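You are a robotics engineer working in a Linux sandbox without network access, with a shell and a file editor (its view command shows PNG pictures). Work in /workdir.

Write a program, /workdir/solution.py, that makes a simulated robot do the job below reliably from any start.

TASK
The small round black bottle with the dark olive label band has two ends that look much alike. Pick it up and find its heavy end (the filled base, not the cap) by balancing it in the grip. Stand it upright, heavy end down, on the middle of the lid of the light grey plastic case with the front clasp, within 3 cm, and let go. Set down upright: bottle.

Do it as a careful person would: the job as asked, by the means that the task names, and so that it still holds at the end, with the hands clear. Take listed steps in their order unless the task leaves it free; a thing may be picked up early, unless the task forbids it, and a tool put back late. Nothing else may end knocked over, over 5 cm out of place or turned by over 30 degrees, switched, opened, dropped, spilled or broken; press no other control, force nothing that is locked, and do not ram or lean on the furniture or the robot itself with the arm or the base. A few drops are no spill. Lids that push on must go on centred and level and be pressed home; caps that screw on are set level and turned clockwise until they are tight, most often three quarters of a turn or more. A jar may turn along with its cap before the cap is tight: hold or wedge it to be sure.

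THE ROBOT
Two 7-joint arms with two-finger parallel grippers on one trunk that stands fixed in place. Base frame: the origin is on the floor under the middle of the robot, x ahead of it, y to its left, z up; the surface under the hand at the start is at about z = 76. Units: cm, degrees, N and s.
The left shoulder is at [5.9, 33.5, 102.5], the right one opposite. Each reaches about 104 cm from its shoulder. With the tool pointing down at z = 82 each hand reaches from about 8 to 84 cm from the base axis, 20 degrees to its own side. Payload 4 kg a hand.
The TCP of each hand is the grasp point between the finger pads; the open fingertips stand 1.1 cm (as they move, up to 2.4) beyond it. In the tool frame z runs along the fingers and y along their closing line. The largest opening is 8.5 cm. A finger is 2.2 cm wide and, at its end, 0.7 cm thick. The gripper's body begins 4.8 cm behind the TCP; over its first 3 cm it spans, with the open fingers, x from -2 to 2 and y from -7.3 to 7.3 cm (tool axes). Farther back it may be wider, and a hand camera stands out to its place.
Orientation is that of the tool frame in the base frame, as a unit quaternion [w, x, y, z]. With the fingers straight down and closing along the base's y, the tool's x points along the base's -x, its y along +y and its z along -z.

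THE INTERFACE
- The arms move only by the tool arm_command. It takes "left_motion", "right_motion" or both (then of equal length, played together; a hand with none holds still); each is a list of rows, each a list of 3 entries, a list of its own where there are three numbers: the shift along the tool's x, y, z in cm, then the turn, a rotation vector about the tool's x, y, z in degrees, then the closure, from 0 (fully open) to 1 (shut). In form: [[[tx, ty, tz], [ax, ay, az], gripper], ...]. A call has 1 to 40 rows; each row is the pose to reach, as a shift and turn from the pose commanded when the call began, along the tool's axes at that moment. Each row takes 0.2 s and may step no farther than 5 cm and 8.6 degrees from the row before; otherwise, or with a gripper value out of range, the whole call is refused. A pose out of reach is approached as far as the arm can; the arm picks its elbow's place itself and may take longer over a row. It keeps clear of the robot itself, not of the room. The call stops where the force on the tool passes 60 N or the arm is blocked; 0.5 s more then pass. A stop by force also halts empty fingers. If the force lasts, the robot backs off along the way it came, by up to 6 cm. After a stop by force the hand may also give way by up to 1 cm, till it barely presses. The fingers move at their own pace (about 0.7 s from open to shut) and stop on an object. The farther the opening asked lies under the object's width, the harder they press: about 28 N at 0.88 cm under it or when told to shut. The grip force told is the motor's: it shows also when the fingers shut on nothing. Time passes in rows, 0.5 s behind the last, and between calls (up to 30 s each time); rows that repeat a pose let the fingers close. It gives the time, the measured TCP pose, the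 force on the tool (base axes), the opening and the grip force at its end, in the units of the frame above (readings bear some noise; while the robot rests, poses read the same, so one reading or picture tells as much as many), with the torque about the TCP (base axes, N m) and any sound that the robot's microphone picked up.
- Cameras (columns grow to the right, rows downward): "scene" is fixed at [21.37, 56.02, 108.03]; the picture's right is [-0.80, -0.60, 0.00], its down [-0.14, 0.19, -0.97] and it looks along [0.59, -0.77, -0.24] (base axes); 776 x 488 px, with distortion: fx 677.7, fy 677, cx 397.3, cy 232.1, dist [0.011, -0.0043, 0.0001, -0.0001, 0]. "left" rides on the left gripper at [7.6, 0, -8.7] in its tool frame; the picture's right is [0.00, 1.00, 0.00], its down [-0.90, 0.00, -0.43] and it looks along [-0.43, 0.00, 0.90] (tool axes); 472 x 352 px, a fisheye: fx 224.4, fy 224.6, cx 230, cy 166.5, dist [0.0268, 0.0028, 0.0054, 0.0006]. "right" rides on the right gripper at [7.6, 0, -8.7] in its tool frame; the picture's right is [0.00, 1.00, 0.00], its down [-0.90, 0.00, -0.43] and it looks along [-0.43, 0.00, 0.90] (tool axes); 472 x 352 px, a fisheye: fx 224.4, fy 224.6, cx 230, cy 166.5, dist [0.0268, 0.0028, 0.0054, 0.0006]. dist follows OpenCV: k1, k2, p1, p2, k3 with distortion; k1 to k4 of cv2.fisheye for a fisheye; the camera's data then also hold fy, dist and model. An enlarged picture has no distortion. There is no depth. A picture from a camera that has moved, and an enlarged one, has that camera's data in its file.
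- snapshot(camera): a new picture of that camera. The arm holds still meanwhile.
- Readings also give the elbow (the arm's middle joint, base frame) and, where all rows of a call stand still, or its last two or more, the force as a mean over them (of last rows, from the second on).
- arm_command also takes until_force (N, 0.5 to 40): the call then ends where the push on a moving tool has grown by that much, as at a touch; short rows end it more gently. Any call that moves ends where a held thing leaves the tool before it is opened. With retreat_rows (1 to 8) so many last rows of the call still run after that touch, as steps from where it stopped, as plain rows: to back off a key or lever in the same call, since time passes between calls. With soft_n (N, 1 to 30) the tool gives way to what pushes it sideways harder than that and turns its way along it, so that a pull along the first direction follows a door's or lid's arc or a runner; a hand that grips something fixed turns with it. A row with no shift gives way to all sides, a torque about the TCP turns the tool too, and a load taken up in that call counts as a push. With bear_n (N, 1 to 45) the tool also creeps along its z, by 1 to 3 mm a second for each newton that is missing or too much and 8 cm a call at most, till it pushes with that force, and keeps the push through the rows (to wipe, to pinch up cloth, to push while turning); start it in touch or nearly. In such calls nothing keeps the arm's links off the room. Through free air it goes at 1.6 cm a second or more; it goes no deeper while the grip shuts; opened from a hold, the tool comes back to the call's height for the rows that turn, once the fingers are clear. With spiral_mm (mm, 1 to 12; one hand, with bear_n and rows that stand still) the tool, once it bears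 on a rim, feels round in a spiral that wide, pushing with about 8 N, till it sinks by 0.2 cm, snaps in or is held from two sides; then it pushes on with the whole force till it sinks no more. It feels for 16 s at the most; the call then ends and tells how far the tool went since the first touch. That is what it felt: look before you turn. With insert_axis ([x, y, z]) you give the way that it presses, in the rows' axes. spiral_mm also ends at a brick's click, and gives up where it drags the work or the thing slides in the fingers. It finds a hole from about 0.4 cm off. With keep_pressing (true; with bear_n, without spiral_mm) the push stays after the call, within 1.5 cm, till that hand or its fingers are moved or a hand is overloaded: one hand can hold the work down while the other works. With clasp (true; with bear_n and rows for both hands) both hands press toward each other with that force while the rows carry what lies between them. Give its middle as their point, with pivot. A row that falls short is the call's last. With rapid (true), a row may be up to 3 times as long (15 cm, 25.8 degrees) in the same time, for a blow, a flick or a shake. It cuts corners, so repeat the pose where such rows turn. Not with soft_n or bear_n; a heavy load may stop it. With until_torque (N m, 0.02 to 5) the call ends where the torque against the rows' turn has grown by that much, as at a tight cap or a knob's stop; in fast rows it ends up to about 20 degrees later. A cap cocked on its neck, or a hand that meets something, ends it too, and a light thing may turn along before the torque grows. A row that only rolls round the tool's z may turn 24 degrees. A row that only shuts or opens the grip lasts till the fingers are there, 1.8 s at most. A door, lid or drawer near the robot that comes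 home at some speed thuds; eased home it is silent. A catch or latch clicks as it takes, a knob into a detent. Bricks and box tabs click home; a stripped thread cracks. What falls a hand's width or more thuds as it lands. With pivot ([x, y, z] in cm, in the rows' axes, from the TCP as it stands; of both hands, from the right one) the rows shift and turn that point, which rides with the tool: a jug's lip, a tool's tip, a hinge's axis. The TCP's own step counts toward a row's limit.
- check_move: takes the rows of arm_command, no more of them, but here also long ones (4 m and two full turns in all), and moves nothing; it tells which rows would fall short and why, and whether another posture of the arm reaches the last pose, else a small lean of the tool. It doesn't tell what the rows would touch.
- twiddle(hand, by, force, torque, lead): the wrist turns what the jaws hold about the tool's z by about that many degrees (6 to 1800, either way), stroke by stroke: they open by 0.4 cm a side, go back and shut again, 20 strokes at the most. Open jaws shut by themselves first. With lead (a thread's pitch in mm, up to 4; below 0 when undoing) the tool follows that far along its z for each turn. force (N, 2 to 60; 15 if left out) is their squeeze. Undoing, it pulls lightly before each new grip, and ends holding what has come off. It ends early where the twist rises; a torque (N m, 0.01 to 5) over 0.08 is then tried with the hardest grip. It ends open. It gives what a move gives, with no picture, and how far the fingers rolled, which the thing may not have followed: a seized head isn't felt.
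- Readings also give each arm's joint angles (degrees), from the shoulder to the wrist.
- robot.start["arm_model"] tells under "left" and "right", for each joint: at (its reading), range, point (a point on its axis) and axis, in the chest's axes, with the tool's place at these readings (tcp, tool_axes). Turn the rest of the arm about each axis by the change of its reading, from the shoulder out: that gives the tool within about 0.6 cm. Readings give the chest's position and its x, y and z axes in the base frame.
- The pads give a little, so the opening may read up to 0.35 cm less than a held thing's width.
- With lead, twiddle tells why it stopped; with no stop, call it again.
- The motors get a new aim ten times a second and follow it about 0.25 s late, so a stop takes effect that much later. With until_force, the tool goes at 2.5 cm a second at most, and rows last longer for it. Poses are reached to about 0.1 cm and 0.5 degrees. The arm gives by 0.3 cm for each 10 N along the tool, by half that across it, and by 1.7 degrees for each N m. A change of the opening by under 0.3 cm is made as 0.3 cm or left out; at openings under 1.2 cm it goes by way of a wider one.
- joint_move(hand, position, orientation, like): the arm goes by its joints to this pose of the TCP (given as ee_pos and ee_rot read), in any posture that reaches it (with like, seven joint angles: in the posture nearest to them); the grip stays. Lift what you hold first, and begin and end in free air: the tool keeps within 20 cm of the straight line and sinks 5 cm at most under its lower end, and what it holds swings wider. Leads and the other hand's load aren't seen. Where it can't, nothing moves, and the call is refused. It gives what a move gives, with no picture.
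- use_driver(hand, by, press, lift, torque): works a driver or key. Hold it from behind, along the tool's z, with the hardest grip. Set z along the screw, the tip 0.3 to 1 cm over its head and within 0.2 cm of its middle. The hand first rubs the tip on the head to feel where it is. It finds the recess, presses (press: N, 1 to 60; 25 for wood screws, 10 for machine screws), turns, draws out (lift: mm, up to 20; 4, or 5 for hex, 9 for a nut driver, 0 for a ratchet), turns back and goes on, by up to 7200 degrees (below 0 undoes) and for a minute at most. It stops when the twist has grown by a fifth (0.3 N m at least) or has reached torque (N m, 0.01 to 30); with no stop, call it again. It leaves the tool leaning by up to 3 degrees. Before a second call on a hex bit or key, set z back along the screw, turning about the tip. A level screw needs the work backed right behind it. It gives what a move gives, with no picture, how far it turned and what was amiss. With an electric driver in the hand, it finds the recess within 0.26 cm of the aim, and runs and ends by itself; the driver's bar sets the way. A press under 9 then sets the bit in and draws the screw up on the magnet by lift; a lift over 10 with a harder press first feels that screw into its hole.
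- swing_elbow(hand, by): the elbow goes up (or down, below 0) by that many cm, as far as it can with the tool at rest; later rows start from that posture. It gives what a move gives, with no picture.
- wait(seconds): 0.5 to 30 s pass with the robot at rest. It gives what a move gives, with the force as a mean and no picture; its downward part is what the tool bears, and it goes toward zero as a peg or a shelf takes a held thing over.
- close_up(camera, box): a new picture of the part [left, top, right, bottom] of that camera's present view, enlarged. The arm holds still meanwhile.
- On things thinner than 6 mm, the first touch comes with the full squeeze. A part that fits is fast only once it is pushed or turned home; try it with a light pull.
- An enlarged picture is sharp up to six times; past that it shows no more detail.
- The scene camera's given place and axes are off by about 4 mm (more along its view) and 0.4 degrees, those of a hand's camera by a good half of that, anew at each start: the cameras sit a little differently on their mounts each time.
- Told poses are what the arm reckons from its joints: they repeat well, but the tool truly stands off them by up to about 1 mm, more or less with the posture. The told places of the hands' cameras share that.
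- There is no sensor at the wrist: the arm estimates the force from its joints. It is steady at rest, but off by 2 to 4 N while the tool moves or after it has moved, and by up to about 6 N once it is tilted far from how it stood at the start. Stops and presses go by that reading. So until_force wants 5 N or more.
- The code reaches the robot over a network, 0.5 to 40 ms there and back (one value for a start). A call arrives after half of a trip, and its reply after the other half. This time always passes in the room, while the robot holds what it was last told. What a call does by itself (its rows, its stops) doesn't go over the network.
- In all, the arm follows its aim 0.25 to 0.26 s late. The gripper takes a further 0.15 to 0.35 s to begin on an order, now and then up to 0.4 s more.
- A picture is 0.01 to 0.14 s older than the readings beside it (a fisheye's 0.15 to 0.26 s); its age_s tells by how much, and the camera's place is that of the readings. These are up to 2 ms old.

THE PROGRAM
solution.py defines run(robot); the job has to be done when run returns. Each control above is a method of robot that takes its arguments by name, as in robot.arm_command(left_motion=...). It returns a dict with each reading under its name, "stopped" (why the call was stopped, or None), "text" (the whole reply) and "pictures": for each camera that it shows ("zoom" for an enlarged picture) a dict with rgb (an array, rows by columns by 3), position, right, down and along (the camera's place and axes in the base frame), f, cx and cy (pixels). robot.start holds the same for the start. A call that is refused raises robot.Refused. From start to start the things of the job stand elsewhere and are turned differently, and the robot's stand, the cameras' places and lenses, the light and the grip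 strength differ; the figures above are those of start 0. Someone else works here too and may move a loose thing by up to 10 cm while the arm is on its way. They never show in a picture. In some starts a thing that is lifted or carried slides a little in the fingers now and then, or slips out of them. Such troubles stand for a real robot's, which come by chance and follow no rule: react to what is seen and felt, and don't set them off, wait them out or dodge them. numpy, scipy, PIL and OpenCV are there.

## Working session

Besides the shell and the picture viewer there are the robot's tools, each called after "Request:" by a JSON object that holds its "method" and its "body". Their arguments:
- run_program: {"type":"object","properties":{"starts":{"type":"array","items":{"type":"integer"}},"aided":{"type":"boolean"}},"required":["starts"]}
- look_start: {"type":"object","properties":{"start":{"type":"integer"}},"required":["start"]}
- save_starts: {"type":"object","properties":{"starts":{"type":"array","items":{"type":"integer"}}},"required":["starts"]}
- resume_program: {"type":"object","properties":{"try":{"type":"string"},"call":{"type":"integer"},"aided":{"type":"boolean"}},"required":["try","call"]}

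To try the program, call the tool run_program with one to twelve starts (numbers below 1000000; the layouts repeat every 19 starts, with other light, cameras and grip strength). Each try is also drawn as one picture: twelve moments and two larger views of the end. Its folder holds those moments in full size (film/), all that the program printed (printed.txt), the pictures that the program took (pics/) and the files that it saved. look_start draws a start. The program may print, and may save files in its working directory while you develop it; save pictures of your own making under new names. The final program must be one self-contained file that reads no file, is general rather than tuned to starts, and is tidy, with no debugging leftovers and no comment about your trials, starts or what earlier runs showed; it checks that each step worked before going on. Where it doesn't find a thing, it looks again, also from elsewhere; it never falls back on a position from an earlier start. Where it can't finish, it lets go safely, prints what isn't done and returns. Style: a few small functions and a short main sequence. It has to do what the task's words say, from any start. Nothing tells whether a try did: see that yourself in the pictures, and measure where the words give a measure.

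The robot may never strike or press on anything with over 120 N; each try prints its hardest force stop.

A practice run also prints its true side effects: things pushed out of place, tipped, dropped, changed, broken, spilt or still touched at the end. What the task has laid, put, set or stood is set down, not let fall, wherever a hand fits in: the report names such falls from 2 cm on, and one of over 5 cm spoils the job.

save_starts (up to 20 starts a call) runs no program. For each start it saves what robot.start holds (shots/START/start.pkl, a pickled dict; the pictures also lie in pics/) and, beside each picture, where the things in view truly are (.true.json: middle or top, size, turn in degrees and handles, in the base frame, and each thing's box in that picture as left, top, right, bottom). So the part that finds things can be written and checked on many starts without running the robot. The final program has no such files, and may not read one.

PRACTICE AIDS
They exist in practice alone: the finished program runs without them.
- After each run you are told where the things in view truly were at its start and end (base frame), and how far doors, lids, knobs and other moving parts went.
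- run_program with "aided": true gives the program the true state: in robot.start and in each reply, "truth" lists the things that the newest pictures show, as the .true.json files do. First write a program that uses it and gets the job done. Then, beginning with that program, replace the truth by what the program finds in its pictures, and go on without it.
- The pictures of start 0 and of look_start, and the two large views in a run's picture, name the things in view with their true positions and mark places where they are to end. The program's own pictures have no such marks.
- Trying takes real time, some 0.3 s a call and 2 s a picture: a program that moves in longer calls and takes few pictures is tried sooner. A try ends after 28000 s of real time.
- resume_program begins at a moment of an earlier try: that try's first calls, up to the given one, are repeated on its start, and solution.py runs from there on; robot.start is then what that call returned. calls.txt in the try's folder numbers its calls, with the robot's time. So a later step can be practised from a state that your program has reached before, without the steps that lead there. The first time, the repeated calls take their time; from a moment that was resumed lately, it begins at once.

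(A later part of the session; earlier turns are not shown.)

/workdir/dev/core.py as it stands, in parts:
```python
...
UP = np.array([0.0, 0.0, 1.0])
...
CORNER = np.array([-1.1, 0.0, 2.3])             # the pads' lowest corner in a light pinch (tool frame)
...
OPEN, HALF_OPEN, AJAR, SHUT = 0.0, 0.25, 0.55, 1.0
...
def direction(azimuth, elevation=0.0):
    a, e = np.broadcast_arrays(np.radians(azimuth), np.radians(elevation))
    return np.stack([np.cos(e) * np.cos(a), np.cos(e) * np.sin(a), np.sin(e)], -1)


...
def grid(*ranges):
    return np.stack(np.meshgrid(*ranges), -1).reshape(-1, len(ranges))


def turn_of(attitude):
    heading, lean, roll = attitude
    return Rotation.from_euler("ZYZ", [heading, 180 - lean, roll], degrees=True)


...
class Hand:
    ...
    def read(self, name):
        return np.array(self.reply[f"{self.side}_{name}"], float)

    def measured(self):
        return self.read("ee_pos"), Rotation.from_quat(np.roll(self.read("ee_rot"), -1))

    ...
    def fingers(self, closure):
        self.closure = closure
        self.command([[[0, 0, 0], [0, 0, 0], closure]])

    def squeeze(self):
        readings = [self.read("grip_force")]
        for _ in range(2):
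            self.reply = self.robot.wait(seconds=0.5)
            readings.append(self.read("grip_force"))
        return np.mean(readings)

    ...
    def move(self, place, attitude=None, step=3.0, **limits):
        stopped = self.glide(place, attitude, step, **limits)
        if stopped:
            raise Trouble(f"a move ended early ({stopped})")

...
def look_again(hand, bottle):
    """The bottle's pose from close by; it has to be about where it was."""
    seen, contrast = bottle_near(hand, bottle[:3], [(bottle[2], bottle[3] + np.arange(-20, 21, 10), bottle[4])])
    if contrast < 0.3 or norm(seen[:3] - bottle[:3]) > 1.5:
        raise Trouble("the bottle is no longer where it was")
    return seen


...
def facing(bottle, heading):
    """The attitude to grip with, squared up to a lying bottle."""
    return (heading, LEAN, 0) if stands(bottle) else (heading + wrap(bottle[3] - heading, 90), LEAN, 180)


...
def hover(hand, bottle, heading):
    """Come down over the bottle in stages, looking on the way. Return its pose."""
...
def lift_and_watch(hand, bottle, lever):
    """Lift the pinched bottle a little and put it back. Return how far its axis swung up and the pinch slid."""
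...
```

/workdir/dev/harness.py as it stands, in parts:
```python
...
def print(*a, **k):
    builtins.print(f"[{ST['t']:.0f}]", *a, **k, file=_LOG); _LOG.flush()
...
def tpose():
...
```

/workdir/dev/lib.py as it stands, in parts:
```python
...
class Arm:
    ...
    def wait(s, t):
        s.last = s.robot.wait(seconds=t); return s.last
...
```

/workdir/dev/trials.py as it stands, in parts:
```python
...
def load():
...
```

Request:
{"method": "run_program", "body": {"starts": [53,55,51,41], "aided": true}}

```text
start 53: the program ran to its end; ended at 432 s after 563 calls; force stops 0; side effects: none; picture: runs/029_start53/film.png
truly, at the start (base frame, cm): flux bottle middle [73.1, -6.6, 77.6], turned -93.0 degrees; socket set case middle [74.5, 13.4, 78.0], turned 120.0 degrees; flux bottle cap middle [71.5, -6.5, 77.7], turned -93.0 degrees; desk display middle [82.0, -7.0, 81.0], turned -91.0 degrees
truly, at the end (base frame, cm): flux bottle middle [73.4, -7.5, 77.6], turned -93.0 degrees; socket set case middle [74.5, 13.4, 78.0], turned 120.0 degrees; flux bottle cap middle [71.8, -7.4, 77.7], turned -93.0 degrees; desk display middle [82.0, -7.0, 81.0], turned -91.0 degrees; extension cord middle [92.0, -15.3, 76.4]; extension cord middle [96.0, -1.6, 76.6]; long screwdriver middle [102.4, 8.0, 77.1], turned 67.0 degrees; screw bag middle [94.5, 13.9, 76.5], its own corners [[89.8, 12.5, 76.5], [95.9, 9.2, 76.4], [99.0, 15.1, 76.5], [93.1, 18.3, 76.6]], 100% lying open; mounting screw middle [95.2, 12.8, 76.2], turned 18.0 degrees; mounting screw middle [94.7, 13.7, 76.3], turned 13.0 degrees; mounting screw middle [94.3, 14.7, 76.3], turned 6.0 degrees; extension cord socket middle [99.2, -24.3, 77.2], turned 20.0 degrees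; wire stripper middle [104.6, 4.9, 76.5], turned 68.0 degrees; wire stripper handle middle [105.6, 2.1, 76.5], turned to 0.0 degrees (shut 0.0, open 18.0); near clamp screw middle [99.0, 15.8, 78.7], turned to 0.0 degrees (shut 720.0, open 0.0); clamp strap middle [100.2, 15.9, 78.5], slid to 0.01 (shut 0.2, open 0.0)
truly, parts that move: wire stripper handle turns from 0 (shut) to 18 (open) degrees: 0 at the start, 0 to 0 on the way, 0 at the end; spinner wheel turns from 0 (shut) to 360 (open) degrees: -0 at the start, -0 to -0 on the way, -0 at the end; white dimmer knob turns from 0 (shut) to 300 (open) degrees: 0 at the start, 0 to 0 on the way, 0 at the end; clamp strap slides from 2 (shut) to 0 (open) mm: 0.1 at the start, 0.1 to 0.1 on the way, 0.1 at the end; near clamp screw turns from 720 (shut) to 0 (open) degrees: 0 at the start, 0 to 0 on the way, 0 at the end; far clamp screw turns from 720 (shut) to 0 (open) degrees: 0 at the start, 0 to 0 on the way, 0 at the end

start 55: the program ran to its end; ended at 470 s after 584 calls; force stops 0; side effects: none; picture: runs/029_start55/film.png
truly, at the start (base frame, cm): flux bottle middle [73.1, -6.6, 77.6], turned -93.0 degrees; socket set case middle [73.7, 15.5, 78.0], turned -85.0 degrees; flux bottle cap middle [71.5, -6.5, 77.7], turned -93.0 degrees; desk display middle [82.0, -7.0, 81.0], turned -91.0 degrees
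truly, at the end (base frame, cm): flux bottle middle [72.9, -7.6, 77.7], turned -90.0 degrees; socket set case middle [73.7, 15.5, 78.0], turned -85.0 degrees; flux bottle cap middle [71.3, -7.6, 77.7], turned -90.0 degrees; desk display middle [82.0, -7.0, 81.0], turned -91.0 degrees; extension cord middle [92.0, -15.3, 76.4]; extension cord middle [96.0, -1.7, 76.6]; long screwdriver middle [102.4, 8.0, 77.1], turned 67.0 degrees; screw bag middle [94.5, 13.9, 76.5], its own corners [[89.8, 12.5, 76.5], [95.9, 9.2, 76.4], [99.0, 15.1, 76.5], [93.1, 18.3, 76.6]], 100% lying open; mounting screw middle [95.2, 12.8, 76.2], turned 18.0 degrees; mounting screw middle [94.7, 13.7, 76.3], turned 13.0 degrees; mounting screw middle [94.3, 14.7, 76.3], turned 6.0 degrees; extension cord socket middle [99.2, -24.4, 77.2], turned 20.0 degrees; wire stripper handle middle [105.6, 2.1, 76.5], turned to 0.0 degrees (shut 0.0, open 18.0); near clamp screw middle [99.0, 15.8, 78.7], turned to 0.0 degrees (shut 720.0, open 0.0); clamp strap middle [100.2, 15.9, 78.5], slid to 0.01 (shut 0.2, open 0.0); far clamp screw middle [101.3, 16.1, 78.7], turned to 0.0 degrees (shut 720.0, open 0.0)
truly, parts that move: near clamp screw turns from 720 (shut) to 0 (open) degrees: 0 at the start, 0 to 0 on the way, 0 at the end; wire stripper handle turns from 0 (shut) to 18 (open) degrees: 0 at the start, 0 to 0 on the way, 0 at the end; spinner wheel turns from 0 (shut) to 360 (open) degrees: -0 at the start, -0 to -0 on the way, -0 at the end; clamp strap slides from 2 (shut) to 0 (open) mm: 0.1 at the start, 0.1 to 0.1 on the way, 0.1 at the end; far clamp screw turns from 720 (shut) to 0 (open) degrees: 0 at the start, 0 to 0 on the way, 0 at the end

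start 51: the program ran to its end; ended at 399 s after 509 calls; force stops 0; side effects: none; picture: runs/029_start51/film.png
truly, at the start (base frame, cm): flux bottle middle [73.1, -6.6, 77.6], turned -93.0 degrees; socket set case middle [76.8, 13.5, 78.0], turned -14.0 degrees; flux bottle cap middle [71.5, -6.5, 77.7], turned -93.0 degrees; desk display middle [82.0, -7.0, 81.0], turned -91.0 degrees; extension cord middle [92.0, -15.3, 76.4]
truly, at the end (base frame, cm): flux bottle middle [73.4, -6.0, 77.6], turned -86.0 degrees; socket set case middle [76.8, 13.5, 78.0], turned -14.0 degrees; flux bottle cap middle [71.8, -6.1, 77.7], turned -86.0 degrees; desk display middle [82.0, -7.0, 81.0], turned -91.0 degrees; extension cord middle [92.0, -15.3, 76.4]; extension cord middle [96.0, -1.7, 76.6]; long screwdriver middle [102.4, 8.0, 77.1], turned 67.0 degrees; screw bag middle [94.5, 13.9, 76.5], its own corners [[89.8, 12.5, 76.5], [95.9, 9.2, 76.4], [99.0, 15.1, 76.5], [93.1, 18.3, 76.6]], 100% lying open; mounting screw middle [95.2, 12.8, 76.2], turned 18.0 degrees; mounting screw middle [94.7, 13.7, 76.3], turned 13.0 degrees; mounting screw middle [94.3, 14.7, 76.3], turned 6.0 degrees; wire stripper middle [104.6, 4.9, 76.5], turned 68.0 degrees; extension cord socket middle [99.2, -24.4, 77.2], turned 20.0 degrees; wire stripper handle middle [105.6, 2.1, 76.5], turned to 0.0 degrees (shut 0.0, open 18.0); near clamp screw middle [99.0, 15.8, 78.7], turned to 0.0 degrees (shut 720.0, open 0.0); clamp strap middle [100.2, 15.9, 78.5], slid to 0.01 (shut 0.2, open 0.0)
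truly, parts that move: near clamp screw turns from 720 (shut) to 0 (open) degrees: 0 at the start, 0 to 0 on the way, 0 at the end; wire stripper handle turns from 0 (shut) to 18 (open) degrees: 0 at the start, 0 to 0 on the way, 0 at the end; clamp strap slides from 2 (shut) to 0 (open) mm: 0.1 at the start, 0.1 to 0.1 on the way, 0.1 at the end

start 41: the program ran to its end; ended at 475 s after 583 calls; force stops 0; side effects: none; picture: runs/029_start41/film.png
truly, at the start (base frame, cm): flux bottle middle [63.1, -6.6, 77.6], turned -93.0 degrees; socket set case middle [67.4, 14.6, 78.0], turned -63.0 degrees; flux bottle cap middle [61.5, -6.5, 77.7], turned -93.0 degrees; desk display middle [72.0, -7.0, 81.0], turned -91.0 degrees; extension cord middle [82.0, -15.3, 76.4]; extension cord socket middle [89.2, -24.3, 77.2], turned 20.0 degrees; string light bundle middle [84.6, -41.2, 78.2], turned -78.0 degrees; extension cord middle [86.0, -1.6, 76.6]
truly, at the end (base frame, cm): flux bottle middle [63.2, -7.3, 77.6], turned -97.0 degrees; socket set case middle [67.4, 14.6, 78.0], turned -63.0 degrees; flux bottle cap middle [61.6, -7.1, 77.7], turned -97.0 degrees; desk display middle [72.0, -7.0, 81.0], turned -91.0 degrees; extension cord middle [82.0, -15.3, 76.4]; extension cord middle [86.0, -1.6, 76.6]; long screwdriver middle [92.4, 8.0, 77.1], turned 67.0 degrees; screw bag middle [84.5, 13.9, 76.5], its own corners [[79.8, 12.5, 76.5], [85.9, 9.2, 76.4], [89.0, 15.1, 76.5], [83.1, 18.3, 76.6]], 100% lying open; mounting screw middle [85.2, 12.8, 76.2], turned 18.0 degrees; mounting screw middle [84.7, 13.7, 76.3], turned 13.0 degrees; mounting screw middle [84.3, 14.7, 76.3], turned 6.0 degrees; extension cord socket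 middle [89.2, -24.3, 77.2], turned 20.0 degrees; wire stripper middle [94.6, 4.9, 76.5], turned 68.0 degrees; wire stripper handle middle [95.6, 2.1, 76.5], turned to 0.0 degrees (shut 0.0, open 18.0); near clamp screw middle [89.0, 15.8, 78.7], turned to 0.0 degrees (shut 720.0, open 0.0); clamp strap middle [90.2, 15.9, 78.5], slid to 0.01 (shut 0.2, open 0.0)
truly, parts that move: wire stripper handle turns from 0 (shut) to 18 (open) degrees: 0 at the start, 0 to 0 on the way, 0 at the end; first plate screw turns from 1080 (shut) to 0 (open) degrees: 1080 at the start, 1080 to 1080 on the way, 1080 at the end; spinner wheel turns from 0 (shut) to 360 (open) degrees: -0 at the start, -0 to -0 on the way, -0 at the end; clamp strap slides from 2 (shut) to 0 (open) mm: 0.1 at the start, 0.1 to 0.1 on the way, 0.1 at the end; near clamp screw turns from 720 (shut) to 0 (open) degrees: 0 at the start, 0 to 0 on the way, 0 at the end
```

```bash
cd /workdir; cat > dev/tr3.py <<'E'
import glob,numpy as np,sys
np.set_printoptions(precision=2,suppress=True,linewidth=200)
print("lever meas true | zc zm lat yaw rol w | sq squp sqend dz | swing slide tsw tdz clo")
for d in sorted(glob.glob(sys.argv[1])):
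    A=np.array([l.split()[2:] for l in open(d+'/log.txt') if 'TRIAL' in l],float)
    print(d)
    A=A[np.lexsort((abs(A[:,2]-.35)/A[:,9],np.sign(A[:,0])))]
    for a in A: print(f"{a[0]:.2f} {a[2]:.2f} z{a[3]:.2f} {a[4]:.2f} y{a[5]:.2f} w{a[8]:.2f} sq {a[9]:.1f} {a[10]:.1f} r{abs(a[2]-.35)/a[9]:.2f} sw {a[13]:.0f} {a[15]:.0f} sl {a[14]:.1f}")
E
python dev/tr3.py 'runs/029*'
```

```text
lever meas true | zc zm lat yaw rol w | sq squp sqend dz | swing slide tsw tdz clo
runs/029_start41
-1.18 -1.10 z-0.42 -0.44 y-0.03 w3.28 sq 3.2 3.0 r0.46 sw -2 0 sl 0.1
-1.01 -0.93 z-0.37 -0.36 y0.01 w3.28 sq 2.5 2.4 r0.51 sw -6 -6 sl 0.0
-1.31 -1.24 z-0.37 -0.36 y0.03 w3.32 sq 2.7 2.4 r0.60 sw -6 -4 sl 0.2
-1.35 -1.24 z-0.37 -0.38 y0.00 w3.32 sq 2.7 2.3 r0.60 sw -22 -19 sl 0.5
-1.18 -1.14 z-0.37 -0.39 y-0.03 w3.32 sq 2.4 2.7 r0.63 sw -2 0 sl 0.1
-1.25 -1.21 z-0.37 -0.35 y-0.05 w3.32 sq 2.4 1.7 r0.65 sw -15 -12 sl 0.5
-1.50 -1.42 z-0.37 -0.40 y-0.00 w3.32 sq 2.7 2.3 r0.66 sw -20 -17 sl 0.4
-1.17 -1.13 z-0.37 -0.35 y-0.01 w3.32 sq 2.1 1.4 r0.69 sw -6 -4 sl 0.2
-1.35 -1.27 z-0.37 -0.39 y0.02 w3.32 sq 2.3 2.8 r0.70 sw -21 -18 sl 0.4
-1.15 -1.01 z-0.37 -0.33 y-0.03 w3.28 sq 1.8 1.6 r0.76 sw -15 -9 sl 0.1
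1.28 1.25 z-0.37 -0.39 y-0.05 w3.23 sq 3.2 2.4 r0.28 sw -3 0 sl 0.1
1.57 1.52 z-0.37 -0.37 y-0.01 w3.23 sq 3.5 3.7 r0.34 sw -4 0 sl 0.3
1.69 1.69 z-0.37 -0.36 y-0.02 w3.23 sq 3.6 3.5 r0.37 sw 2 0 sl 0.1
1.55 1.65 z-0.37 -0.37 y-0.01 w3.23 sq 3.4 3.2 r0.38 sw 0 0 sl 0.2
1.59 1.63 z-0.37 -0.42 y-0.05 w3.23 sq 3.2 3.3 r0.39 sw -2 0 sl 0.2
1.69 1.72 z-0.42 -0.44 y0.02 w3.23 sq 3.3 3.8 r0.41 sw 2 3 sl 0.2
1.55 1.67 z-0.37 -0.38 y0.02 w3.23 sq 3.2 3.2 r0.42 sw -3 0 sl 0.3
1.68 1.76 z-0.37 -0.35 y-0.01 w3.23 sq 3.3 2.9 r0.42 sw 0 0 sl 0.2
1.72 1.79 z-0.37 -0.40 y0.00 w3.23 sq 3.3 3.0 r0.44 sw -2 0 sl 0.2
1.70 1.79 z-0.37 -0.41 y-0.04 w3.23 sq 3.2 3.2 r0.46 sw 3 4 sl 0.1
runs/029_start51
-0.77 -0.66 z-0.37 -0.30 y0.01 w3.29 sq 2.2 2.5 r0.46 sw -2 0 sl 0.0
-0.69 -0.68 z-0.42 -0.36 y0.00 w3.29 sq 2.1 2.4 r0.48 sw -2 0 sl 0.0
-0.78 -0.73 z-0.42 -0.41 y0.02 w3.29 sq 1.9 0.9 r0.57 sw -24 -20 sl 0.2
-0.97 -0.87 z-0.37 -0.32 y0.03 w3.29 sq 2.1 1.9 r0.57 sw -14 -12 sl 0.4
-0.69 -0.64 z-0.42 -0.37 y-0.02 w3.29 sq 1.7 1.8 r0.58 sw -27 -26 sl 0.4
-0.86 -0.73 z-0.37 -0.26 y-0.03 w3.32 sq 1.8 28.5 r0.59 sw -10 -9 sl 0.2
-0.80 -0.70 z-0.37 -0.26 y-0.02 w3.32 sq 1.7 1.6 r0.62 sw -22 -20 sl 0.3
-0.85 -0.72 z-0.42 -0.39 y0.02 w3.29 sq 1.6 1.1 r0.66 sw -27 -23 sl 0.4
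-0.94 -0.80 z-0.37 -0.34 y0.01 w3.32 sq 1.6 1.2 r0.70 sw -18 -17 sl 0.3
-0.81 -0.73 z-0.42 -0.37 y0.03 w3.29 sq 1.5 1.1 r0.72 sw -26 -20 sl 0.2
0.73 0.87 z-0.37 -0.32 y0.03 w3.25 sq 2.3 2.8 r0.23 sw 0 0 sl 0.2
0.67 0.74 z-0.37 -0.39 y-0.00 w3.25 sq 1.6 1.4 r0.24 sw 3 1 sl 0.2
0.67 0.76 z-0.37 -0.37 y0.01 w3.25 sq 1.6 1.4 r0.26 sw 0 4 sl 0.1
0.92 0.90 z-0.37 -0.32 y0.01 w3.25 sq 1.8 1.7 r0.30 sw 3 9 sl 0.3
0.79 0.88 z-0.37 -0.30 y-0.03 w3.25 sq 1.6 1.3 r0.32 sw 0 4 sl 0.3
0.85 0.92 z-0.37 -0.32 y0.01 w3.25 sq 1.7 1.0 r0.34 sw 12 10 sl 0.3
1.37 1.46 z-0.37 -0.27 y0.01 w3.25 sq 3.1 3.2 r0.36 sw -4 0 sl 0.4
1.40 1.47 z-0.37 -0.31 y-0.00 w3.25 sq 3.0 2.8 r0.38 sw -4 0 sl 0.3
1.45 1.59 z-0.37 -0.30 y0.03 w3.25 sq 3.2 3.5 r0.39 sw 0 0 sl 0.2
1.42 1.55 z-0.37 -0.36 y-0.03 w3.25 sq 3.0 3.4 r0.40 sw 2 2 sl 0.2
runs/029_start53
-1.06 -0.98 z-0.37 -0.43 y-0.01 w3.32 sq 3.0 2.5 r0.44 sw -8 -5 sl 0.1
-0.75 -0.80 z-0.37 -0.35 y-0.02 w3.32 sq 2.5 1.3 r0.46 sw -22 -18 sl 0.0
-0.90 -0.92 z-0.37 -0.45 y0.01 w3.32 sq 2.7 3.1 r0.47 sw -2 0 sl 0.0
-0.91 -0.91 z-0.37 -0.34 y-0.02 w3.32 sq 2.5 1.8 r0.50 sw -14 -12 sl 0.3
-0.78 -0.80 z-0.37 -0.36 y0.03 w3.32 sq 2.3 2.0 r0.51 sw -16 -11 sl 0.0
-1.15 -1.05 z-0.37 -0.38 y0.03 w3.32 sq 2.7 1.8 r0.51 sw -6 -4 sl 0.2
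-0.83 -0.88 z-0.37 -0.35 y-0.04 w3.32 sq 2.2 1.9 r0.57 sw -21 -15 sl 0.1
-1.17 -1.20 z-0.37 -0.39 y0.05 w3.32 sq 2.7 1.9 r0.58 sw -22 -19 sl 0.4
-1.15 -1.17 z-0.37 -0.33 y0.05 w3.32 sq 2.6 1.6 r0.58 sw -10 -9 sl 0.3
-1.02 -1.01 z-0.37 -0.46 y-0.01 w3.32 sq 2.2 1.5 r0.63 sw -10 -9 sl 0.2
0.95 0.90 z-0.37 -0.36 y-0.00 w3.25 sq 3.1 3.1 r0.18 sw -2 0 sl 0.2
1.17 1.12 z-0.37 -0.36 y-0.01 w3.25 sq 3.4 2.6 r0.23 sw -3 0 sl 0.3
1.07 1.08 z-0.37 -0.34 y0.01 w3.25 sq 3.2 3.5 r0.23 sw 0 0 sl 0.2
1.07 1.05 z-0.37 -0.36 y-0.04 w3.25 sq 3.0 2.9 r0.23 sw -2 0 sl 0.2
1.18 1.17 z-0.37 -0.41 y-0.02 w3.25 sq 3.5 3.9 r0.24 sw -3 0 sl 0.3
1.16 1.11 z-0.37 -0.36 y0.03 w3.25 sq 3.1 3.3 r0.24 sw -2 0 sl 0.2
1.14 1.17 z-0.37 -0.38 y0.04 w3.25 sq 3.3 3.1 r0.25 sw -3 0 sl 0.2
1.07 1.16 z-0.37 -0.44 y0.03 w3.25 sq 3.2 3.2 r0.25 sw -2 0 sl 0.1
1.24 1.28 z-0.37 -0.48 y0.02 w3.25 sq 3.4 2.7 r0.27 sw -3 0 sl 0.2
1.13 1.23 z-0.37 -0.39 y0.02 w3.25 sq 3.1 2.9 r0.29 sw 4 2 sl 0.1
runs/029_start55
-0.97 -0.98 z-0.37 -0.44 y-0.02 w3.31 sq 2.7 2.5 r0.49 sw -2 0 sl 0.0
-0.95 -0.94 z-0.37 -0.43 y-0.02 w3.31 sq 2.3 1.6 r0.55 sw -10 -10 sl 0.3
-0.89 -0.94 z-0.37 -0.41 y-0.03 w3.31 sq 2.3 1.3 r0.55 sw -15 -9 sl 0.1
-1.06 -1.04 z-0.37 -0.41 y-0.05 w3.31 sq 2.5 1.6 r0.56 sw -6 -6 sl 0.1
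-0.96 -0.95 z-0.37 -0.46 y-0.05 w3.31 sq 2.3 1.5 r0.57 sw -12 -6 sl 0.0
-0.94 -0.96 z-0.37 -0.41 y-0.02 w3.31 sq 2.2 1.7 r0.59 sw -10 -10 sl 0.2
-1.19 -1.22 z-0.37 -0.44 y-0.01 w3.31 sq 2.5 2.2 r0.62 sw -22 -18 sl 0.4
-1.02 -1.06 z-0.37 -0.38 y-0.04 w3.31 sq 2.2 1.9 r0.63 sw -6 -5 sl 0.1
-0.94 -0.98 z-0.37 -0.47 y0.02 w3.31 sq 2.1 2.1 r0.63 sw -15 -9 sl 0.1
-0.84 -0.90 z-0.37 -0.43 y-0.04 w3.31 sq 1.7 1.3 r0.75 sw -20 -14 sl 0.1
1.22 1.20 z-0.37 -0.47 y-0.07 w3.24 sq 3.4 3.9 r0.25 sw -2 0 sl 0.1
1.21 1.26 z-0.37 -0.40 y-0.02 w3.24 sq 3.3 3.0 r0.28 sw -2 0 sl 0.3
1.31 1.38 z-0.37 -0.42 y0.01 w3.24 sq 3.4 3.3 r0.30 sw -2 0 sl 0.1
1.35 1.36 z-0.37 -0.40 y-0.04 w3.24 sq 3.2 3.2 r0.31 sw -2 0 sl 0.3
1.30 1.36 z-0.37 -0.46 y-0.04 w3.24 sq 3.2 3.2 r0.32 sw 0 0 sl 0.3
1.44 1.39 z-0.37 -0.46 y-0.07 w3.24 sq 3.2 3.4 r0.33 sw -2 0 sl 0.4
1.41 1.47 z-0.37 -0.40 y-0.04 w3.24 sq 3.3 3.5 r0.34 sw 0 0 sl 0.1
1.33 1.43 z-0.37 -0.44 y-0.02 w3.24 sq 3.1 3.3 r0.35 sw 2 3 sl 0.3
1.63 1.70 z-0.37 -0.47 y0.00 w3.24 sq 3.7 3.1 r0.36 sw 4 0 sl 0.0
1.20 1.28 z-0.37 -0.47 y-0.06 w3.24 sq 2.6 2.2 r0.36 sw 2 2 sl 0.0
```

```bash
cd /workdir; cat > dev/tr2.py <<'E'
import sys; sys.path.insert(0,'dev')
from trials import *
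from scipy.optimize import minimize
R=load(); R={d:a for d,a in R.items() if d>='runs/020'}
need=np.exp(np.linspace(np.log(.7),np.log(4),70))
def ll(c,s,e,h,post=False):
    s=abs(s); e=abs(e); tot=0; P=[]
    for a in R.values():
        tp=np.sign(a[:,0])*a[:,2]>4
        t=expit((abs(a[:,0,None]-c)-(a[:,1,None]-h)/need)/s)
        L=np.prod(e+(1-2*e)*np.where(tp[:,None],t,1-t),0); tot+=np.log(L.mean()); P.append(np.exp(L@np.log(need)/L.sum()))
    return np.round(P,1) if post else -tot
for c in (.25,.35,.45,.6):
    r=minimize(lambda p: ll(c,*p),[.15,.02,0.5],method='Nelder-Mead'); print(c,r.x.round(2),round(r.fun,1),ll(c,*r.x,True))
    r=minimize(lambda p: ll(c,*p,0),[.15,.02],method='Nelder-Mead'); print('   h=0',r.x.round(2),round(r.fun,1))
E
python dev/tr2.py; grep -n -i -E "mass|centre of" dev/*.py | head -5
```

```text
0.25 [0.13 0.   1.09] 77.9 [2.2 1.  1.9 1.2 1.1 1.4 2.  1.3 1.5 1.8 1.4 1.4 0.9 1.2 1.4 1.6 1.3 1.1
 0.9 1.6 1.3]
   h=0 [ 0.11 -0.  ] 89.7
0.35 [ 0.15 -0.    1.15] 70.9 [2.3 0.9 1.9 1.1 1.  1.4 2.1 1.2 1.7 1.8 1.3 1.4 0.9 1.2 1.3 1.6 1.2 1.1
 0.8 1.5 1.2]
   h=0 [0.14 0.  ] 84.8
0.45 [0.17 0.   1.18] 67.9 [2.5 0.9 1.9 1.1 1.  1.3 2.2 1.1 1.9 1.8 1.3 1.4 0.8 1.2 1.3 1.6 1.1 1.
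 0.8 1.4 1.1]
   h=0 [ 0.18 -0.  ] 82.5
0.6 [ 0.23 -0.    1.2 ] 66.7 [2.6 0.9 1.9 1.  0.9 1.3 2.4 1.1 2.  1.9 1.4 1.5 0.9 1.3 1.2 1.6 1.  0.9
 0.8 1.3 1.1]
   h=0 [ 0.25 -0.  ] 80.7
dev/core.py:453:    A pinched bottle tips where its centre of mass is too far from the pinch for the squeeze. Both the centre's
dev/core_v1.py:383:    A pinched bottle tips where its centre of mass is too far from the pinch for the squeeze. Both the centre's
```

```bash
cd /workdir; cat > dev/tr4.py <<'E'
import sys; sys.path.insert(0,'dev')
from trials import *
from core import grid
def mk(h,needs,s,e):
    C,N=grid(np.r_[-0.6:-0.15:0.05, 0.2:0.65:0.05], needs).T
    def upd(b,l,sq,tp):
        t=expit((abs(l-C)-(sq-h)/N)/s); return b*(e+(1-2*e)*(t if tp else 1-t))
    return C,N,upd,h
def sim(model,thr,lo,n=6000,minlev=0.7):
    C,N,upd,h=model; rng=np.random.default_rng(0); bad=0; cnt=[]
    for _ in range(n):
        c=rng.uniform(.25,.45); need=np.exp(rng.normal(np.log(1.3),.28)); bias=rng.normal(0,.08)
        base={sd:rng.uniform(1.3,3.6) for sd in(-1,1)}; asym=np.exp(rng.normal(0,.08))
        b=np.ones(len(C))
        for k in range(80):
            sd=(-1,1)[k%2]
            sq=base[sd]+rng.normal(0,.35)
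            if sq<lo: base[sd]+=1.7; sq+=1.7
            l=sd*np.clip((sq-h)/np.average(N,weights=b),minlev,1.7)+rng.normal(0,.12)
            tp=rng.random()<.02+.96*expit((abs(l+bias-c)-(sq-1.15)/need*asym**sd)/.15)
            b=upd(b,l,sq,tp); b/=b.sum(); o=np.log(b[C>0].sum()/b[C<0].sum())
            if abs(o)>thr: bad+=o<0; break
        cnt.append(k+1)
    return bad/n,np.mean(cnt),np.percentile(cnt,[90,99]),np.mean(np.array(cnt)==80)
old=mk(0,np.arange(1.4,3.25,.1),.12,.04); new=mk(1.1,np.geomspace(.7,2.6,20),.15,.04)
print('old',sim(old,6.9,1.2))
print('old9',sim(old,9,1.2))
for thr in (6.9,8.5):
  for lo in (1.2,1.6):
    print('new',thr,lo,sim(new,thr,lo,minlev=.6))
for d,a in load().items():
    C,N,upd,h=new; b=np.ones(len(C)); o=[]
    for l,s,w in a: b=upd(b,l,s,np.sign(l)*w>4); o.append(np.log(b[C>0].sum()/b[C<0].sum()))
    print(d[5:],f"min {min(o):.1f} per {o[-1]/len(o):.2f}",end='; ')
E
python dev/tr4.py
```

```text
old (np.float64(0.036166666666666666), np.float64(11.902833333333334), array([24., 80.]), np.float64(0.011666666666666667))
old9 (np.float64(0.0305), np.float64(16.071166666666667), array([33., 80.]), np.float64(0.028333333333333332))
new 6.9 1.2 (np.float64(0.008), np.float64(13.6215), array([25., 80.]), np.float64(0.021333333333333333))
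new 6.9 1.6 (np.float64(0.009), np.float64(15.686333333333334), array([33., 80.]), np.float64(0.04583333333333333))
new 8.5 1.2 (np.float64(0.0045), np.float64(16.525333333333332), array([31., 80.]), np.float64(0.028166666666666666))
new 8.5 1.6 (np.float64(0.005), np.float64(18.581), array([41.1, 80. ]), np.float64(0.05483333333333333))
013_start35 min 1.5 per 1.48; 014_start32 min 0.9 per 0.86; 014_start35 min 0.6 per 1.21; 020_start36 min 1.0 per 0.64; 020_start37 min -1.1 per 0.64; 020_start40 min 1.1 per 1.38; 020_start41 min -0.7 per 0.44; 021_start42 min -0.7 per 1.18; 021_start43 min 0.5 per 1.00; 021_start45 min -0.9 per 1.01; 021_start46 min 1.5 per 0.85; 021_start47 min -0.4 per 0.76; 021_start48 min 1.2 per 1.17; 021_start49 min 1.3 per 1.02; 028_start50 min 1.0 per 1.30; 028_start51 min -1.1 per 0.45; 028_start52 min 0.6 per 0.67; 028_start53 min -3.6 per 0.56; 028_start54 min 1.0 per 1.10; 028_start55 min 1.0 per 0.51; 029_start41 min 1.3 per 0.61; 029_start51 min 0.9 per 0.69; 029_start53 min 1.0 per 0.83; 029_start55 min 0.9 per 0.75; 
```

```bash
cd /workdir/dev; cat > x8.py <<'E'
# closure resolution
def balance(hand, bottle, heading, trials):
    bottle = hover(hand, bottle, heading)
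    for lever in (1.2, -1.2):
        bottle = look_again(hand, bottle); attitude = facing(bottle, heading)
        hand.move(bottle[:3] + lever * direction(bottle[3]) - 0.4 * UP - turn_of(attitude).apply(CORNER), attitude, step=0.5)
        for back in (0.55, 0.5):
            out = []
            for c in np.arange(0.616, 0.6335, 0.001):
                hand.fingers(c); r = [hand.read("grip_force")] + [hand.robot.wait(seconds=0.5)["right_grip_force"] for _ in range(7)]
                out.append(f"{c:.3f}:{np.mean(r):.1f}({np.std(r):.1f})"); hand.fingers(back)
            print("RES", lever, back, *out)
    raise SystemExit
_run3 = run
def run(robot):
    try: _run3(robot)
    except SystemExit: pass
E
cat core.py harness.py x8.py > ../solution.py
```

```text
(no output)
```

Request:
{"method": "run_program", "body": {"starts": [53], "aided": true}}

```text
start 53: the program ran to its end; ended at 706 s after 689 calls; force stops 0; side effects: none; picture: runs/030_start53/film.png
truly, at the start (base frame, cm): flux bottle middle [73.1, -6.6, 77.6], turned -93.0 degrees; socket set case middle [74.5, 13.4, 78.0], turned 120.0 degrees; flux bottle cap middle [71.5, -6.5, 77.7], turned -93.0 degrees; desk display middle [82.0, -7.0, 81.0], turned -91.0 degrees
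truly, at the end (base frame, cm): flux bottle middle [73.1, -6.7, 77.6], turned -93.0 degrees; socket set case middle [74.5, 13.4, 78.0], turned 120.0 degrees; flux bottle cap middle [71.5, -6.6, 77.7], turned -93.0 degrees; desk display middle [82.0, -7.0, 81.0], turned -91.0 degrees; extension cord middle [92.0, -15.3, 76.4]; extension cord middle [96.0, -1.6, 76.6]; long screwdriver middle [102.4, 8.0, 77.1], turned 67.0 degrees; screw bag middle [94.5, 13.9, 76.5], its own corners [[89.8, 12.5, 76.5], [95.9, 9.2, 76.4], [99.0, 15.1, 76.5], [93.1, 18.3, 76.6]], 100% lying open; mounting screw middle [95.2, 12.8, 76.2], turned 18.0 degrees; mounting screw middle [94.7, 13.7, 76.3], turned 13.0 degrees; mounting screw middle [94.3, 14.7, 76.3], turned 6.0 degrees; extension cord socket middle [99.2, -24.3, 77.2], turned 20.0 degrees; wire stripper middle [104.6, 4.9, 76.5], turned 68.0 degrees; near clamp screw middle [99.0, 15.8, 78.7], turned to 0.0 degrees (shut 720.0, open 0.0); wire stripper handle middle [105.6, 2.1, 76.5], turned to 0.0 degrees (shut 0.0, open 18.0); clamp strap middle [100.2, 15.9, 78.5], slid to 0.01 (shut 0.2, open 0.0)
truly, parts that move: wire stripper handle turns from 0 (shut) to 18 (open) degrees: 0 at the start, 0 to 0 on the way, 0 at the end; spinner wheel turns from 0 (shut) to 360 (open) degrees: -0 at the start, -0 to -0 on the way, -0 at the end; white dimmer knob turns from 0 (shut) to 300 (open) degrees: 0 at the start, 0 to 0 on the way, 0 at the end; clamp strap slides from 2 (shut) to 0 (open) mm: 0.1 at the start, 0.1 to 0.1 on the way, 0.1 at the end; near clamp screw turns from 720 (shut) to 0 (open) degrees: 0 at the start, 0 to 0 on the way, 0 at the end
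```

```bash
cd /workdir; grep -h RES runs/030*/log.txt
```

```text
[204] RES 1.2 0.55 0.616:0.1(0.1) 0.617:0.7(0.3) 0.618:0.2(0.1) 0.619:0.1(0.1) 0.620:0.0(0.0) 0.621:0.1(0.1) 0.622:0.1(0.1) 0.623:0.1(0.1) 0.624:0.1(0.1) 0.625:0.1(0.1) 0.626:2.5(0.4) 0.627:0.3(0.1) 0.628:2.6(0.3) 0.629:3.1(0.3) 0.630:3.1(0.2) 0.631:3.1(0.2) 0.632:3.2(0.2) 0.633:3.2(0.3)
[370] RES 1.2 0.5 0.616:0.1(0.1) 0.617:0.3(0.2) 0.618:0.3(0.2) 0.619:0.1(0.0) 0.620:0.0(0.0) 0.621:0.0(0.0) 0.622:0.1(0.0) 0.623:0.0(0.0) 0.624:0.0(0.0) 0.625:0.0(0.1) 0.626:2.5(0.3) 0.627:0.4(0.2) 0.628:2.6(0.3) 0.629:3.2(0.3) 0.630:3.2(0.2) 0.631:3.0(0.4) 0.632:3.2(0.2) 0.633:3.2(0.2)
[539] RES -1.2 0.55 0.616:0.1(0.1) 0.617:2.3(0.3) 0.618:0.4(0.2) 0.619:2.7(0.2) 0.620:0.6(0.3) 0.621:2.7(0.3) 0.622:3.2(0.2) 0.623:3.1(0.3) 0.624:3.2(0.4) 0.625:3.1(0.3) 0.626:18.0(0.3) 0.627:18.1(0.4) 0.628:18.1(0.3) 0.629:18.2(0.2) 0.630:18.2(0.2) 0.631:18.0(0.2) 0.632:18.0(0.2) 0.633:18.2(0.4)
[706] RES -1.2 0.5 0.616:1.8(0.2) 0.617:0.4(0.3) 0.618:2.6(0.3) 0.619:0.4(0.2) 0.620:2.9(0.4) 0.621:3.1(0.3) 0.622:3.3(0.4) 0.623:3.1(0.3) 0.624:3.1(0.4) 0.625:30.0(4.4) 0.626:18.2(0.3) 0.627:18.1(0.3) 0.628:18.3(0.2) 0.629:18.3(0.3) 0.630:18.2(0.3) 0.631:18.2(0.2) 0.632:17.7(0.2) 0.633:17.9(0.3)
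```

```bash
cd /workdir/dev; cat > x9.py <<'E'
# plateau squeeze: swing against lever
def balance(hand, bottle, heading, trials):
    bottle = hover(hand, bottle, heading); clo = {-1: 0.618, 1: 0.626}; top = {}
    for L in (1.4, 1.0, 1.2, 1.6, 1.8, 2.0, 1.5, 1.7):
      for side in (-1, 1):
        bottle = look_again(hand, bottle); attitude = facing(bottle, heading)
        hand.move(bottle[:3] + side * L * direction(bottle[3]) - 0.4 * UP - turn_of(attitude).apply(CORNER), attitude, step=0.5)
        for _ in range(10):
            hand.fingers(clo[side]); sq = hand.read("grip_force")
            if sq > 8: top[side] = 1; clo[side] -= 0.003
            elif side in top: break
            else: clo[side] += 0.003
            hand.fingers(AJAR)
        sq = hand.squeeze(); bottle = look_again(hand, bottle); t = tpose()
        lever = (hand.place + hand.turn.apply(CORNER) - bottle[:3]) @ direction(bottle[3]); c = hand.measured()[0] + hand.turn.apply(CORNER) - t[:3]
        o = lift_and_watch(hand, bottle, lever); t1 = DATA[-1]["tpose"]
        print("TRIAL", *[f"{x:.3f}" for x in (lever, c @ direction(t[3]), c[2], sq, hand.read("grip_force"), o[0], t1[4] - t[4], o[1], clo[side])])
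        hand.fingers(0.5)
    raise SystemExit
_run3 = run
def run(robot):
    try: _run3(robot)
    except SystemExit: pass
E
cat core.py harness.py x9.py > ../solution.py
cat > tr5.py <<'E'
import glob,numpy as np,sys
for d in sorted(glob.glob(sys.argv[1])):
    A=np.array([l.split()[2:] for l in open(d+'/log.txt') if 'TRIAL' in l],float)
    print(d,'z',A[:,2].mean().round(2),'bias',(A[:,0]-A[:,1]).mean().round(2))
    for sd in(-1,1):
        B=A[A[:,0]*sd>0]; B=B[np.argsort(abs(B[:,1]))]
        print(' ',sd,' '.join(f"{abs(a[1]):.2f}/{a[3]:.1f}:{sd*a[5]:.0f}({sd*a[6]:.0f})" for a in B))
E
```

```text
(no output)
```

Request:
{"method": "run_program", "body": {"starts": [53,51,41,37,36], "aided": true}}

```text
start 53: the program ran to its end; ended at 233 s after 307 calls; force stops 0; side effects: none; picture: runs/031_start53/film.png
truly, at the start (base frame, cm): flux bottle middle [73.1, -6.6, 77.6], turned -93.0 degrees; socket set case middle [74.5, 13.4, 78.0], turned 120.0 degrees; flux bottle cap middle [71.5, -6.5, 77.7], turned -93.0 degrees; desk display middle [82.0, -7.0, 81.0], turned -91.0 degrees
truly, at the end (base frame, cm): flux bottle middle [73.5, -7.2, 77.6], turned -96.0 degrees; socket set case middle [74.5, 13.4, 78.0], turned 120.0 degrees; flux bottle cap middle [71.9, -7.1, 77.7], turned -96.0 degrees; desk display middle [82.0, -7.0, 81.0], turned -91.0 degrees; extension cord middle [92.0, -15.3, 76.4]; extension cord middle [96.0, -1.6, 76.6]; long screwdriver middle [102.4, 8.0, 77.1], turned 67.0 degrees; screw bag middle [94.5, 13.9, 76.5], its own corners [[89.8, 12.5, 76.5], [95.9, 9.2, 76.4], [99.0, 15.1, 76.5], [93.1, 18.3, 76.6]], 100% lying open; mounting screw middle [95.2, 12.8, 76.2], turned 18.0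 degrees; mounting screw middle [94.7, 13.7, 76.3], turned 13.0 degrees; mounting screw middle [94.3, 14.7, 76.3], turned 6.0 degrees; extension cord socket middle [99.2, -24.3, 77.2], turned 20.0 degrees; wire stripper middle [104.6, 4.9, 76.5], turned 68.0 degrees; wire stripper handle middle [105.6, 2.1, 76.5], turned to 0.0 degrees (shut 0.0, open 18.0); near clamp screw middle [99.0, 15.8, 78.7], turned to 0.0 degrees (shut 720.0, open 0.0); clamp strap middle [100.2, 15.9, 78.5], slid to 0.01 (shut 0.2, open 0.0)
truly, parts that move: wire stripper handle turns from 0 (shut) to 18 (open) degrees: 0 at the start, 0 to 0 on the way, 0 at the end; spinner wheel turns from 0 (shut) to 360 (open) degrees: -0 at the start, -0 to -0 on the way, -0 at the end; white dimmer knob turns from 0 (shut) to 300 (open) degrees: 0 at the start, 0 to 0 on the way, 0 at the end; clamp strap slides from 2 (shut) to 0 (open) mm: 0.1 at the start, 0.1 to 0.1 on the way, 0.1 at the end; near clamp screw turns from 720 (shut) to 0 (open) degrees: 0 at the start, 0 to 0 on the way, 0 at the end

start 51: the program ran to its end; ended at 234 s after 303 calls; force stops 0; side effects: none; picture: runs/031_start51/film.png
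truly, at the start (base frame, cm): flux bottle middle [73.1, -6.6, 77.6], turned -93.0 degrees; socket set case middle [76.8, 13.5, 78.0], turned -14.0 degrees; flux bottle cap middle [71.5, -6.5, 77.7], turned -93.0 degrees; desk display middle [82.0, -7.0, 81.0], turned -91.0 degrees; extension cord middle [92.0, -15.3, 76.4]
truly, at the end (base frame, cm): flux bottle middle [72.9, -5.4, 77.6], turned -87.0 degrees; socket set case middle [76.8, 13.5, 78.0], turned -14.0 degrees; flux bottle cap middle [71.3, -5.5, 77.7], turned -87.0 degrees; desk display middle [82.0, -7.0, 81.0], turned -91.0 degrees; extension cord middle [92.0, -15.3, 76.4]; extension cord middle [96.0, -1.7, 76.6]; long screwdriver middle [102.4, 8.0, 77.1], turned 67.0 degrees; screw bag middle [94.5, 13.9, 76.5], its own corners [[89.8, 12.5, 76.5], [95.9, 9.2, 76.4], [99.0, 15.1, 76.5], [93.1, 18.3, 76.6]], 100% lying open; mounting screw middle [95.2, 12.8, 76.2], turned 18.0 degrees; mounting screw middle [94.7, 13.7, 76.3], turned 13.0 degrees; mounting screw middle [94.3, 14.7, 76.3], turned 6.0 degrees; wire stripper middle [104.6, 4.9, 76.5], turned 68.0 degrees; extension cord socket middle [99.2, -24.4, 77.2], turned 20.0 degrees; wire stripper handle middle [105.6, 2.1, 76.5], turned to 0.0 degrees (shut 0.0, open 18.0); near clamp screw middle [99.0, 15.8, 78.7], turned to 0.0 degrees (shut 720.0, open 0.0); clamp strap middle [100.2, 15.9, 78.5], slid to 0.01 (shut 0.2, open 0.0)
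truly, parts that move: near clamp screw turns from 720 (shut) to 0 (open) degrees: 0 at the start, 0 to 0 on the way, 0 at the end; wire stripper handle turns from 0 (shut) to 18 (open) degrees: 0 at the start, 0 to 0 on the way, 0 at the end; clamp strap slides from 2 (shut) to 0 (open) mm: 0.1 at the start, 0.1 to 0.1 on the way, 0.1 at the end

start 41: the program ran to its end; ended at 243 s after 307 calls; force stops 0; side effects: none; picture: runs/031_start41/film.png
truly, at the start (base frame, cm): flux bottle middle [63.1, -6.6, 77.6], turned -93.0 degrees; socket set case middle [67.4, 14.6, 78.0], turned -63.0 degrees; flux bottle cap middle [61.5, -6.5, 77.7], turned -93.0 degrees; desk display middle [72.0, -7.0, 81.0], turned -91.0 degrees; extension cord middle [82.0, -15.3, 76.4]; extension cord socket middle [89.2, -24.3, 77.2], turned 20.0 degrees; string light bundle middle [84.6, -41.2, 78.2], turned -78.0 degrees; extension cord middle [86.0, -1.6, 76.6]
truly, at the end (base frame, cm): flux bottle middle [63.6, -6.0, 77.6], turned -94.0 degrees; socket set case middle [67.4, 14.6, 78.0], turned -63.0 degrees; flux bottle cap middle [62.0, -5.9, 77.7], turned -94.0 degrees; desk display middle [72.0, -7.0, 81.0], turned -91.0 degrees; extension cord middle [82.0, -15.3, 76.4]; extension cord middle [86.0, -1.6, 76.6]; long screwdriver middle [92.4, 8.0, 77.1], turned 67.0 degrees; screw bag middle [84.5, 13.9, 76.5], its own corners [[79.8, 12.5, 76.5], [85.9, 9.2, 76.4], [89.0, 15.1, 76.5], [83.1, 18.3, 76.6]], 100% lying open; mounting screw middle [85.2, 12.8, 76.2], turned 18.0 degrees; mounting screw middle [84.7, 13.7, 76.3], turned 13.0 degrees; mounting screw middle [84.3, 14.7, 76.3], turned 6.0 degrees; wire stripper middle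 [94.6, 4.9, 76.5], turned 68.0 degrees; extension cord socket middle [89.2, -24.3, 77.2], turned 20.0 degrees; wire stripper handle middle [95.6, 2.1, 76.5], turned to 0.0 degrees (shut 0.0, open 18.0); near clamp screw middle [89.0, 15.8, 78.7], turned to 0.0 degrees (shut 720.0, open 0.0); clamp strap middle [90.2, 15.9, 78.5], slid to 0.01 (shut 0.2, open 0.0)
truly, parts that move: wire stripper handle turns from 0 (shut) to 18 (open) degrees: 0 at the start, 0 to 0 on the way, 0 at the end; first plate screw turns from 1080 (shut) to 0 (open) degrees: 1080 at the start, 1080 to 1080 on the way, 1080 at the end; spinner wheel turns from 0 (shut) to 360 (open) degrees: -0 at the start, -0 to -0 on the way, -0 at the end; clamp strap slides from 2 (shut) to 0 (open) mm: 0.1 at the start, 0.1 to 0.1 on the way, 0.1 at the end; near clamp screw turns from 720 (shut) to 0 (open) degrees: 0 at the start, 0 to 0 on the way, 0 at the end

start 37: the program ran to its end; ended at 227 s after 301 calls; force stops 0; side effects: none; picture: runs/031_start37/film.png
truly, at the start (base frame, cm): flux bottle middle [73.1, -11.6, 77.6], turned -93.0 degrees; socket set case middle [75.6, 11.3, 78.0], turned 19.0 degrees; flux bottle cap middle [71.5, -11.5, 77.7], turned -93.0 degrees; desk display middle [82.0, -12.0, 81.0], turned -91.0 degrees; extension cord middle [92.0, -20.3, 76.4]
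truly, at the end (base frame, cm): flux bottle middle [72.9, -10.0, 77.6], turned -90.0 degrees; socket set case middle [75.6, 11.3, 78.0], turned 19.0 degrees; flux bottle cap middle [71.3, -10.0, 77.7], turned -90.0 degrees; desk display middle [82.0, -12.0, 81.0], turned -91.0 degrees; extension cord middle [92.0, -20.3, 76.4]; extension cord middle [96.0, -6.7, 76.6]; long screwdriver middle [102.4, 3.0, 77.1], turned 67.0 degrees; screw bag middle [94.5, 8.9, 76.5], its own corners [[89.8, 7.5, 76.5], [95.9, 4.2, 76.4], [99.0, 10.1, 76.5], [93.1, 13.3, 76.6]], 100% lying open; mounting screw middle [95.2, 7.8, 76.2], turned 18.0 degrees; mounting screw middle [94.7, 8.7, 76.3], turned 13.0 degrees; mounting screw middle [94.3, 9.7, 76.3], turned 6.0 degrees; wire stripper middle [104.6, -0.1, 76.5], turned 68.0 degrees; extension cord socket middle [99.2, -29.4, 77.2], turned 20.0 degrees; near clamp screw middle [99.0, 10.8, 78.7], turned to 0.0 degrees (shut 720.0, open 0.0); wire stripper handle middle [105.6, -2.9, 76.5], turned to 0.0 degrees (shut 0.0, open 18.0); clamp strap middle [100.2, 10.9, 78.5], slid to 0.01 (shut 0.2, open 0.0)
truly, parts that move: near clamp screw turns from 720 (shut) to 0 (open) degrees: 0 at the start, 0 to 0 on the way, 0 at the end; wire stripper handle turns from 0 (shut) to 18 (open) degrees: 0 at the start, 0 to 0 on the way, 0 at the end; clamp strap slides from 2 (shut) to 0 (open) mm: 0.1 at the start, 0.1 to 0.1 on the way, 0.1 at the end

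start 36: the program ran to its end; ended at 241 s after 303 calls; force stops 0; side effects: none; picture: runs/031_start36/film.png
truly, at the start (base frame, cm): flux bottle middle [73.1, -6.6, 77.6], turned -93.0 degrees; socket set case middle [73.7, 15.5, 78.0], turned -85.0 degrees; flux bottle cap middle [71.5, -6.5, 77.7], turned -93.0 degrees; desk display middle [82.0, -7.0, 81.0], turned -91.0 degrees
truly, at the end (base frame, cm): flux bottle middle [73.3, -6.4, 77.6], turned -93.0 degrees; socket set case middle [73.7, 15.5, 78.0], turned -85.0 degrees; flux bottle cap middle [71.7, -6.3, 77.7], turned -93.0 degrees; desk display middle [82.0, -7.0, 81.0], turned -91.0 degrees; extension cord middle [92.0, -15.3, 76.4]; extension cord middle [96.0, -1.7, 76.6]; long screwdriver middle [102.4, 8.0, 77.1], turned 67.0 degrees; screw bag middle [94.5, 13.9, 76.5], its own corners [[89.8, 12.5, 76.5], [95.9, 9.2, 76.4], [99.0, 15.1, 76.5], [93.1, 18.3, 76.6]], 100% lying open; mounting screw middle [95.2, 12.8, 76.2], turned 18.0 degrees; mounting screw middle [94.7, 13.7, 76.3], turned 13.0 degrees; mounting screw middle [94.3, 14.7, 76.3], turned 6.0 degrees; extension cord socket middle [99.2, -24.4, 77.2], turned 20.0 degrees; wire stripper middle [104.6, 4.9, 76.5], turned 68.0 degrees; wire stripper handle middle [105.6, 2.1, 76.5], turned to 0.0 degrees (shut 0.0, open 18.0); near clamp screw middle [99.0, 15.8, 78.7], turned to 0.0 degrees (shut 720.0, open 0.0); clamp strap middle [100.2, 15.9, 78.5], slid to 0.01 (shut 0.2, open 0.0)
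truly, parts that move: near clamp screw turns from 720 (shut) to 0 (open) degrees: 0 at the start, 0 to 0 on the way, 0 at the end; wire stripper handle turns from 0 (shut) to 18 (open) degrees: 0 at the start, 0 to 0 on the way, 0 at the end; clamp strap slides from 2 (shut) to 0 (open) mm: 0.1 at the start, 0.1 to 0.1 on the way, 0.1 at the end
```

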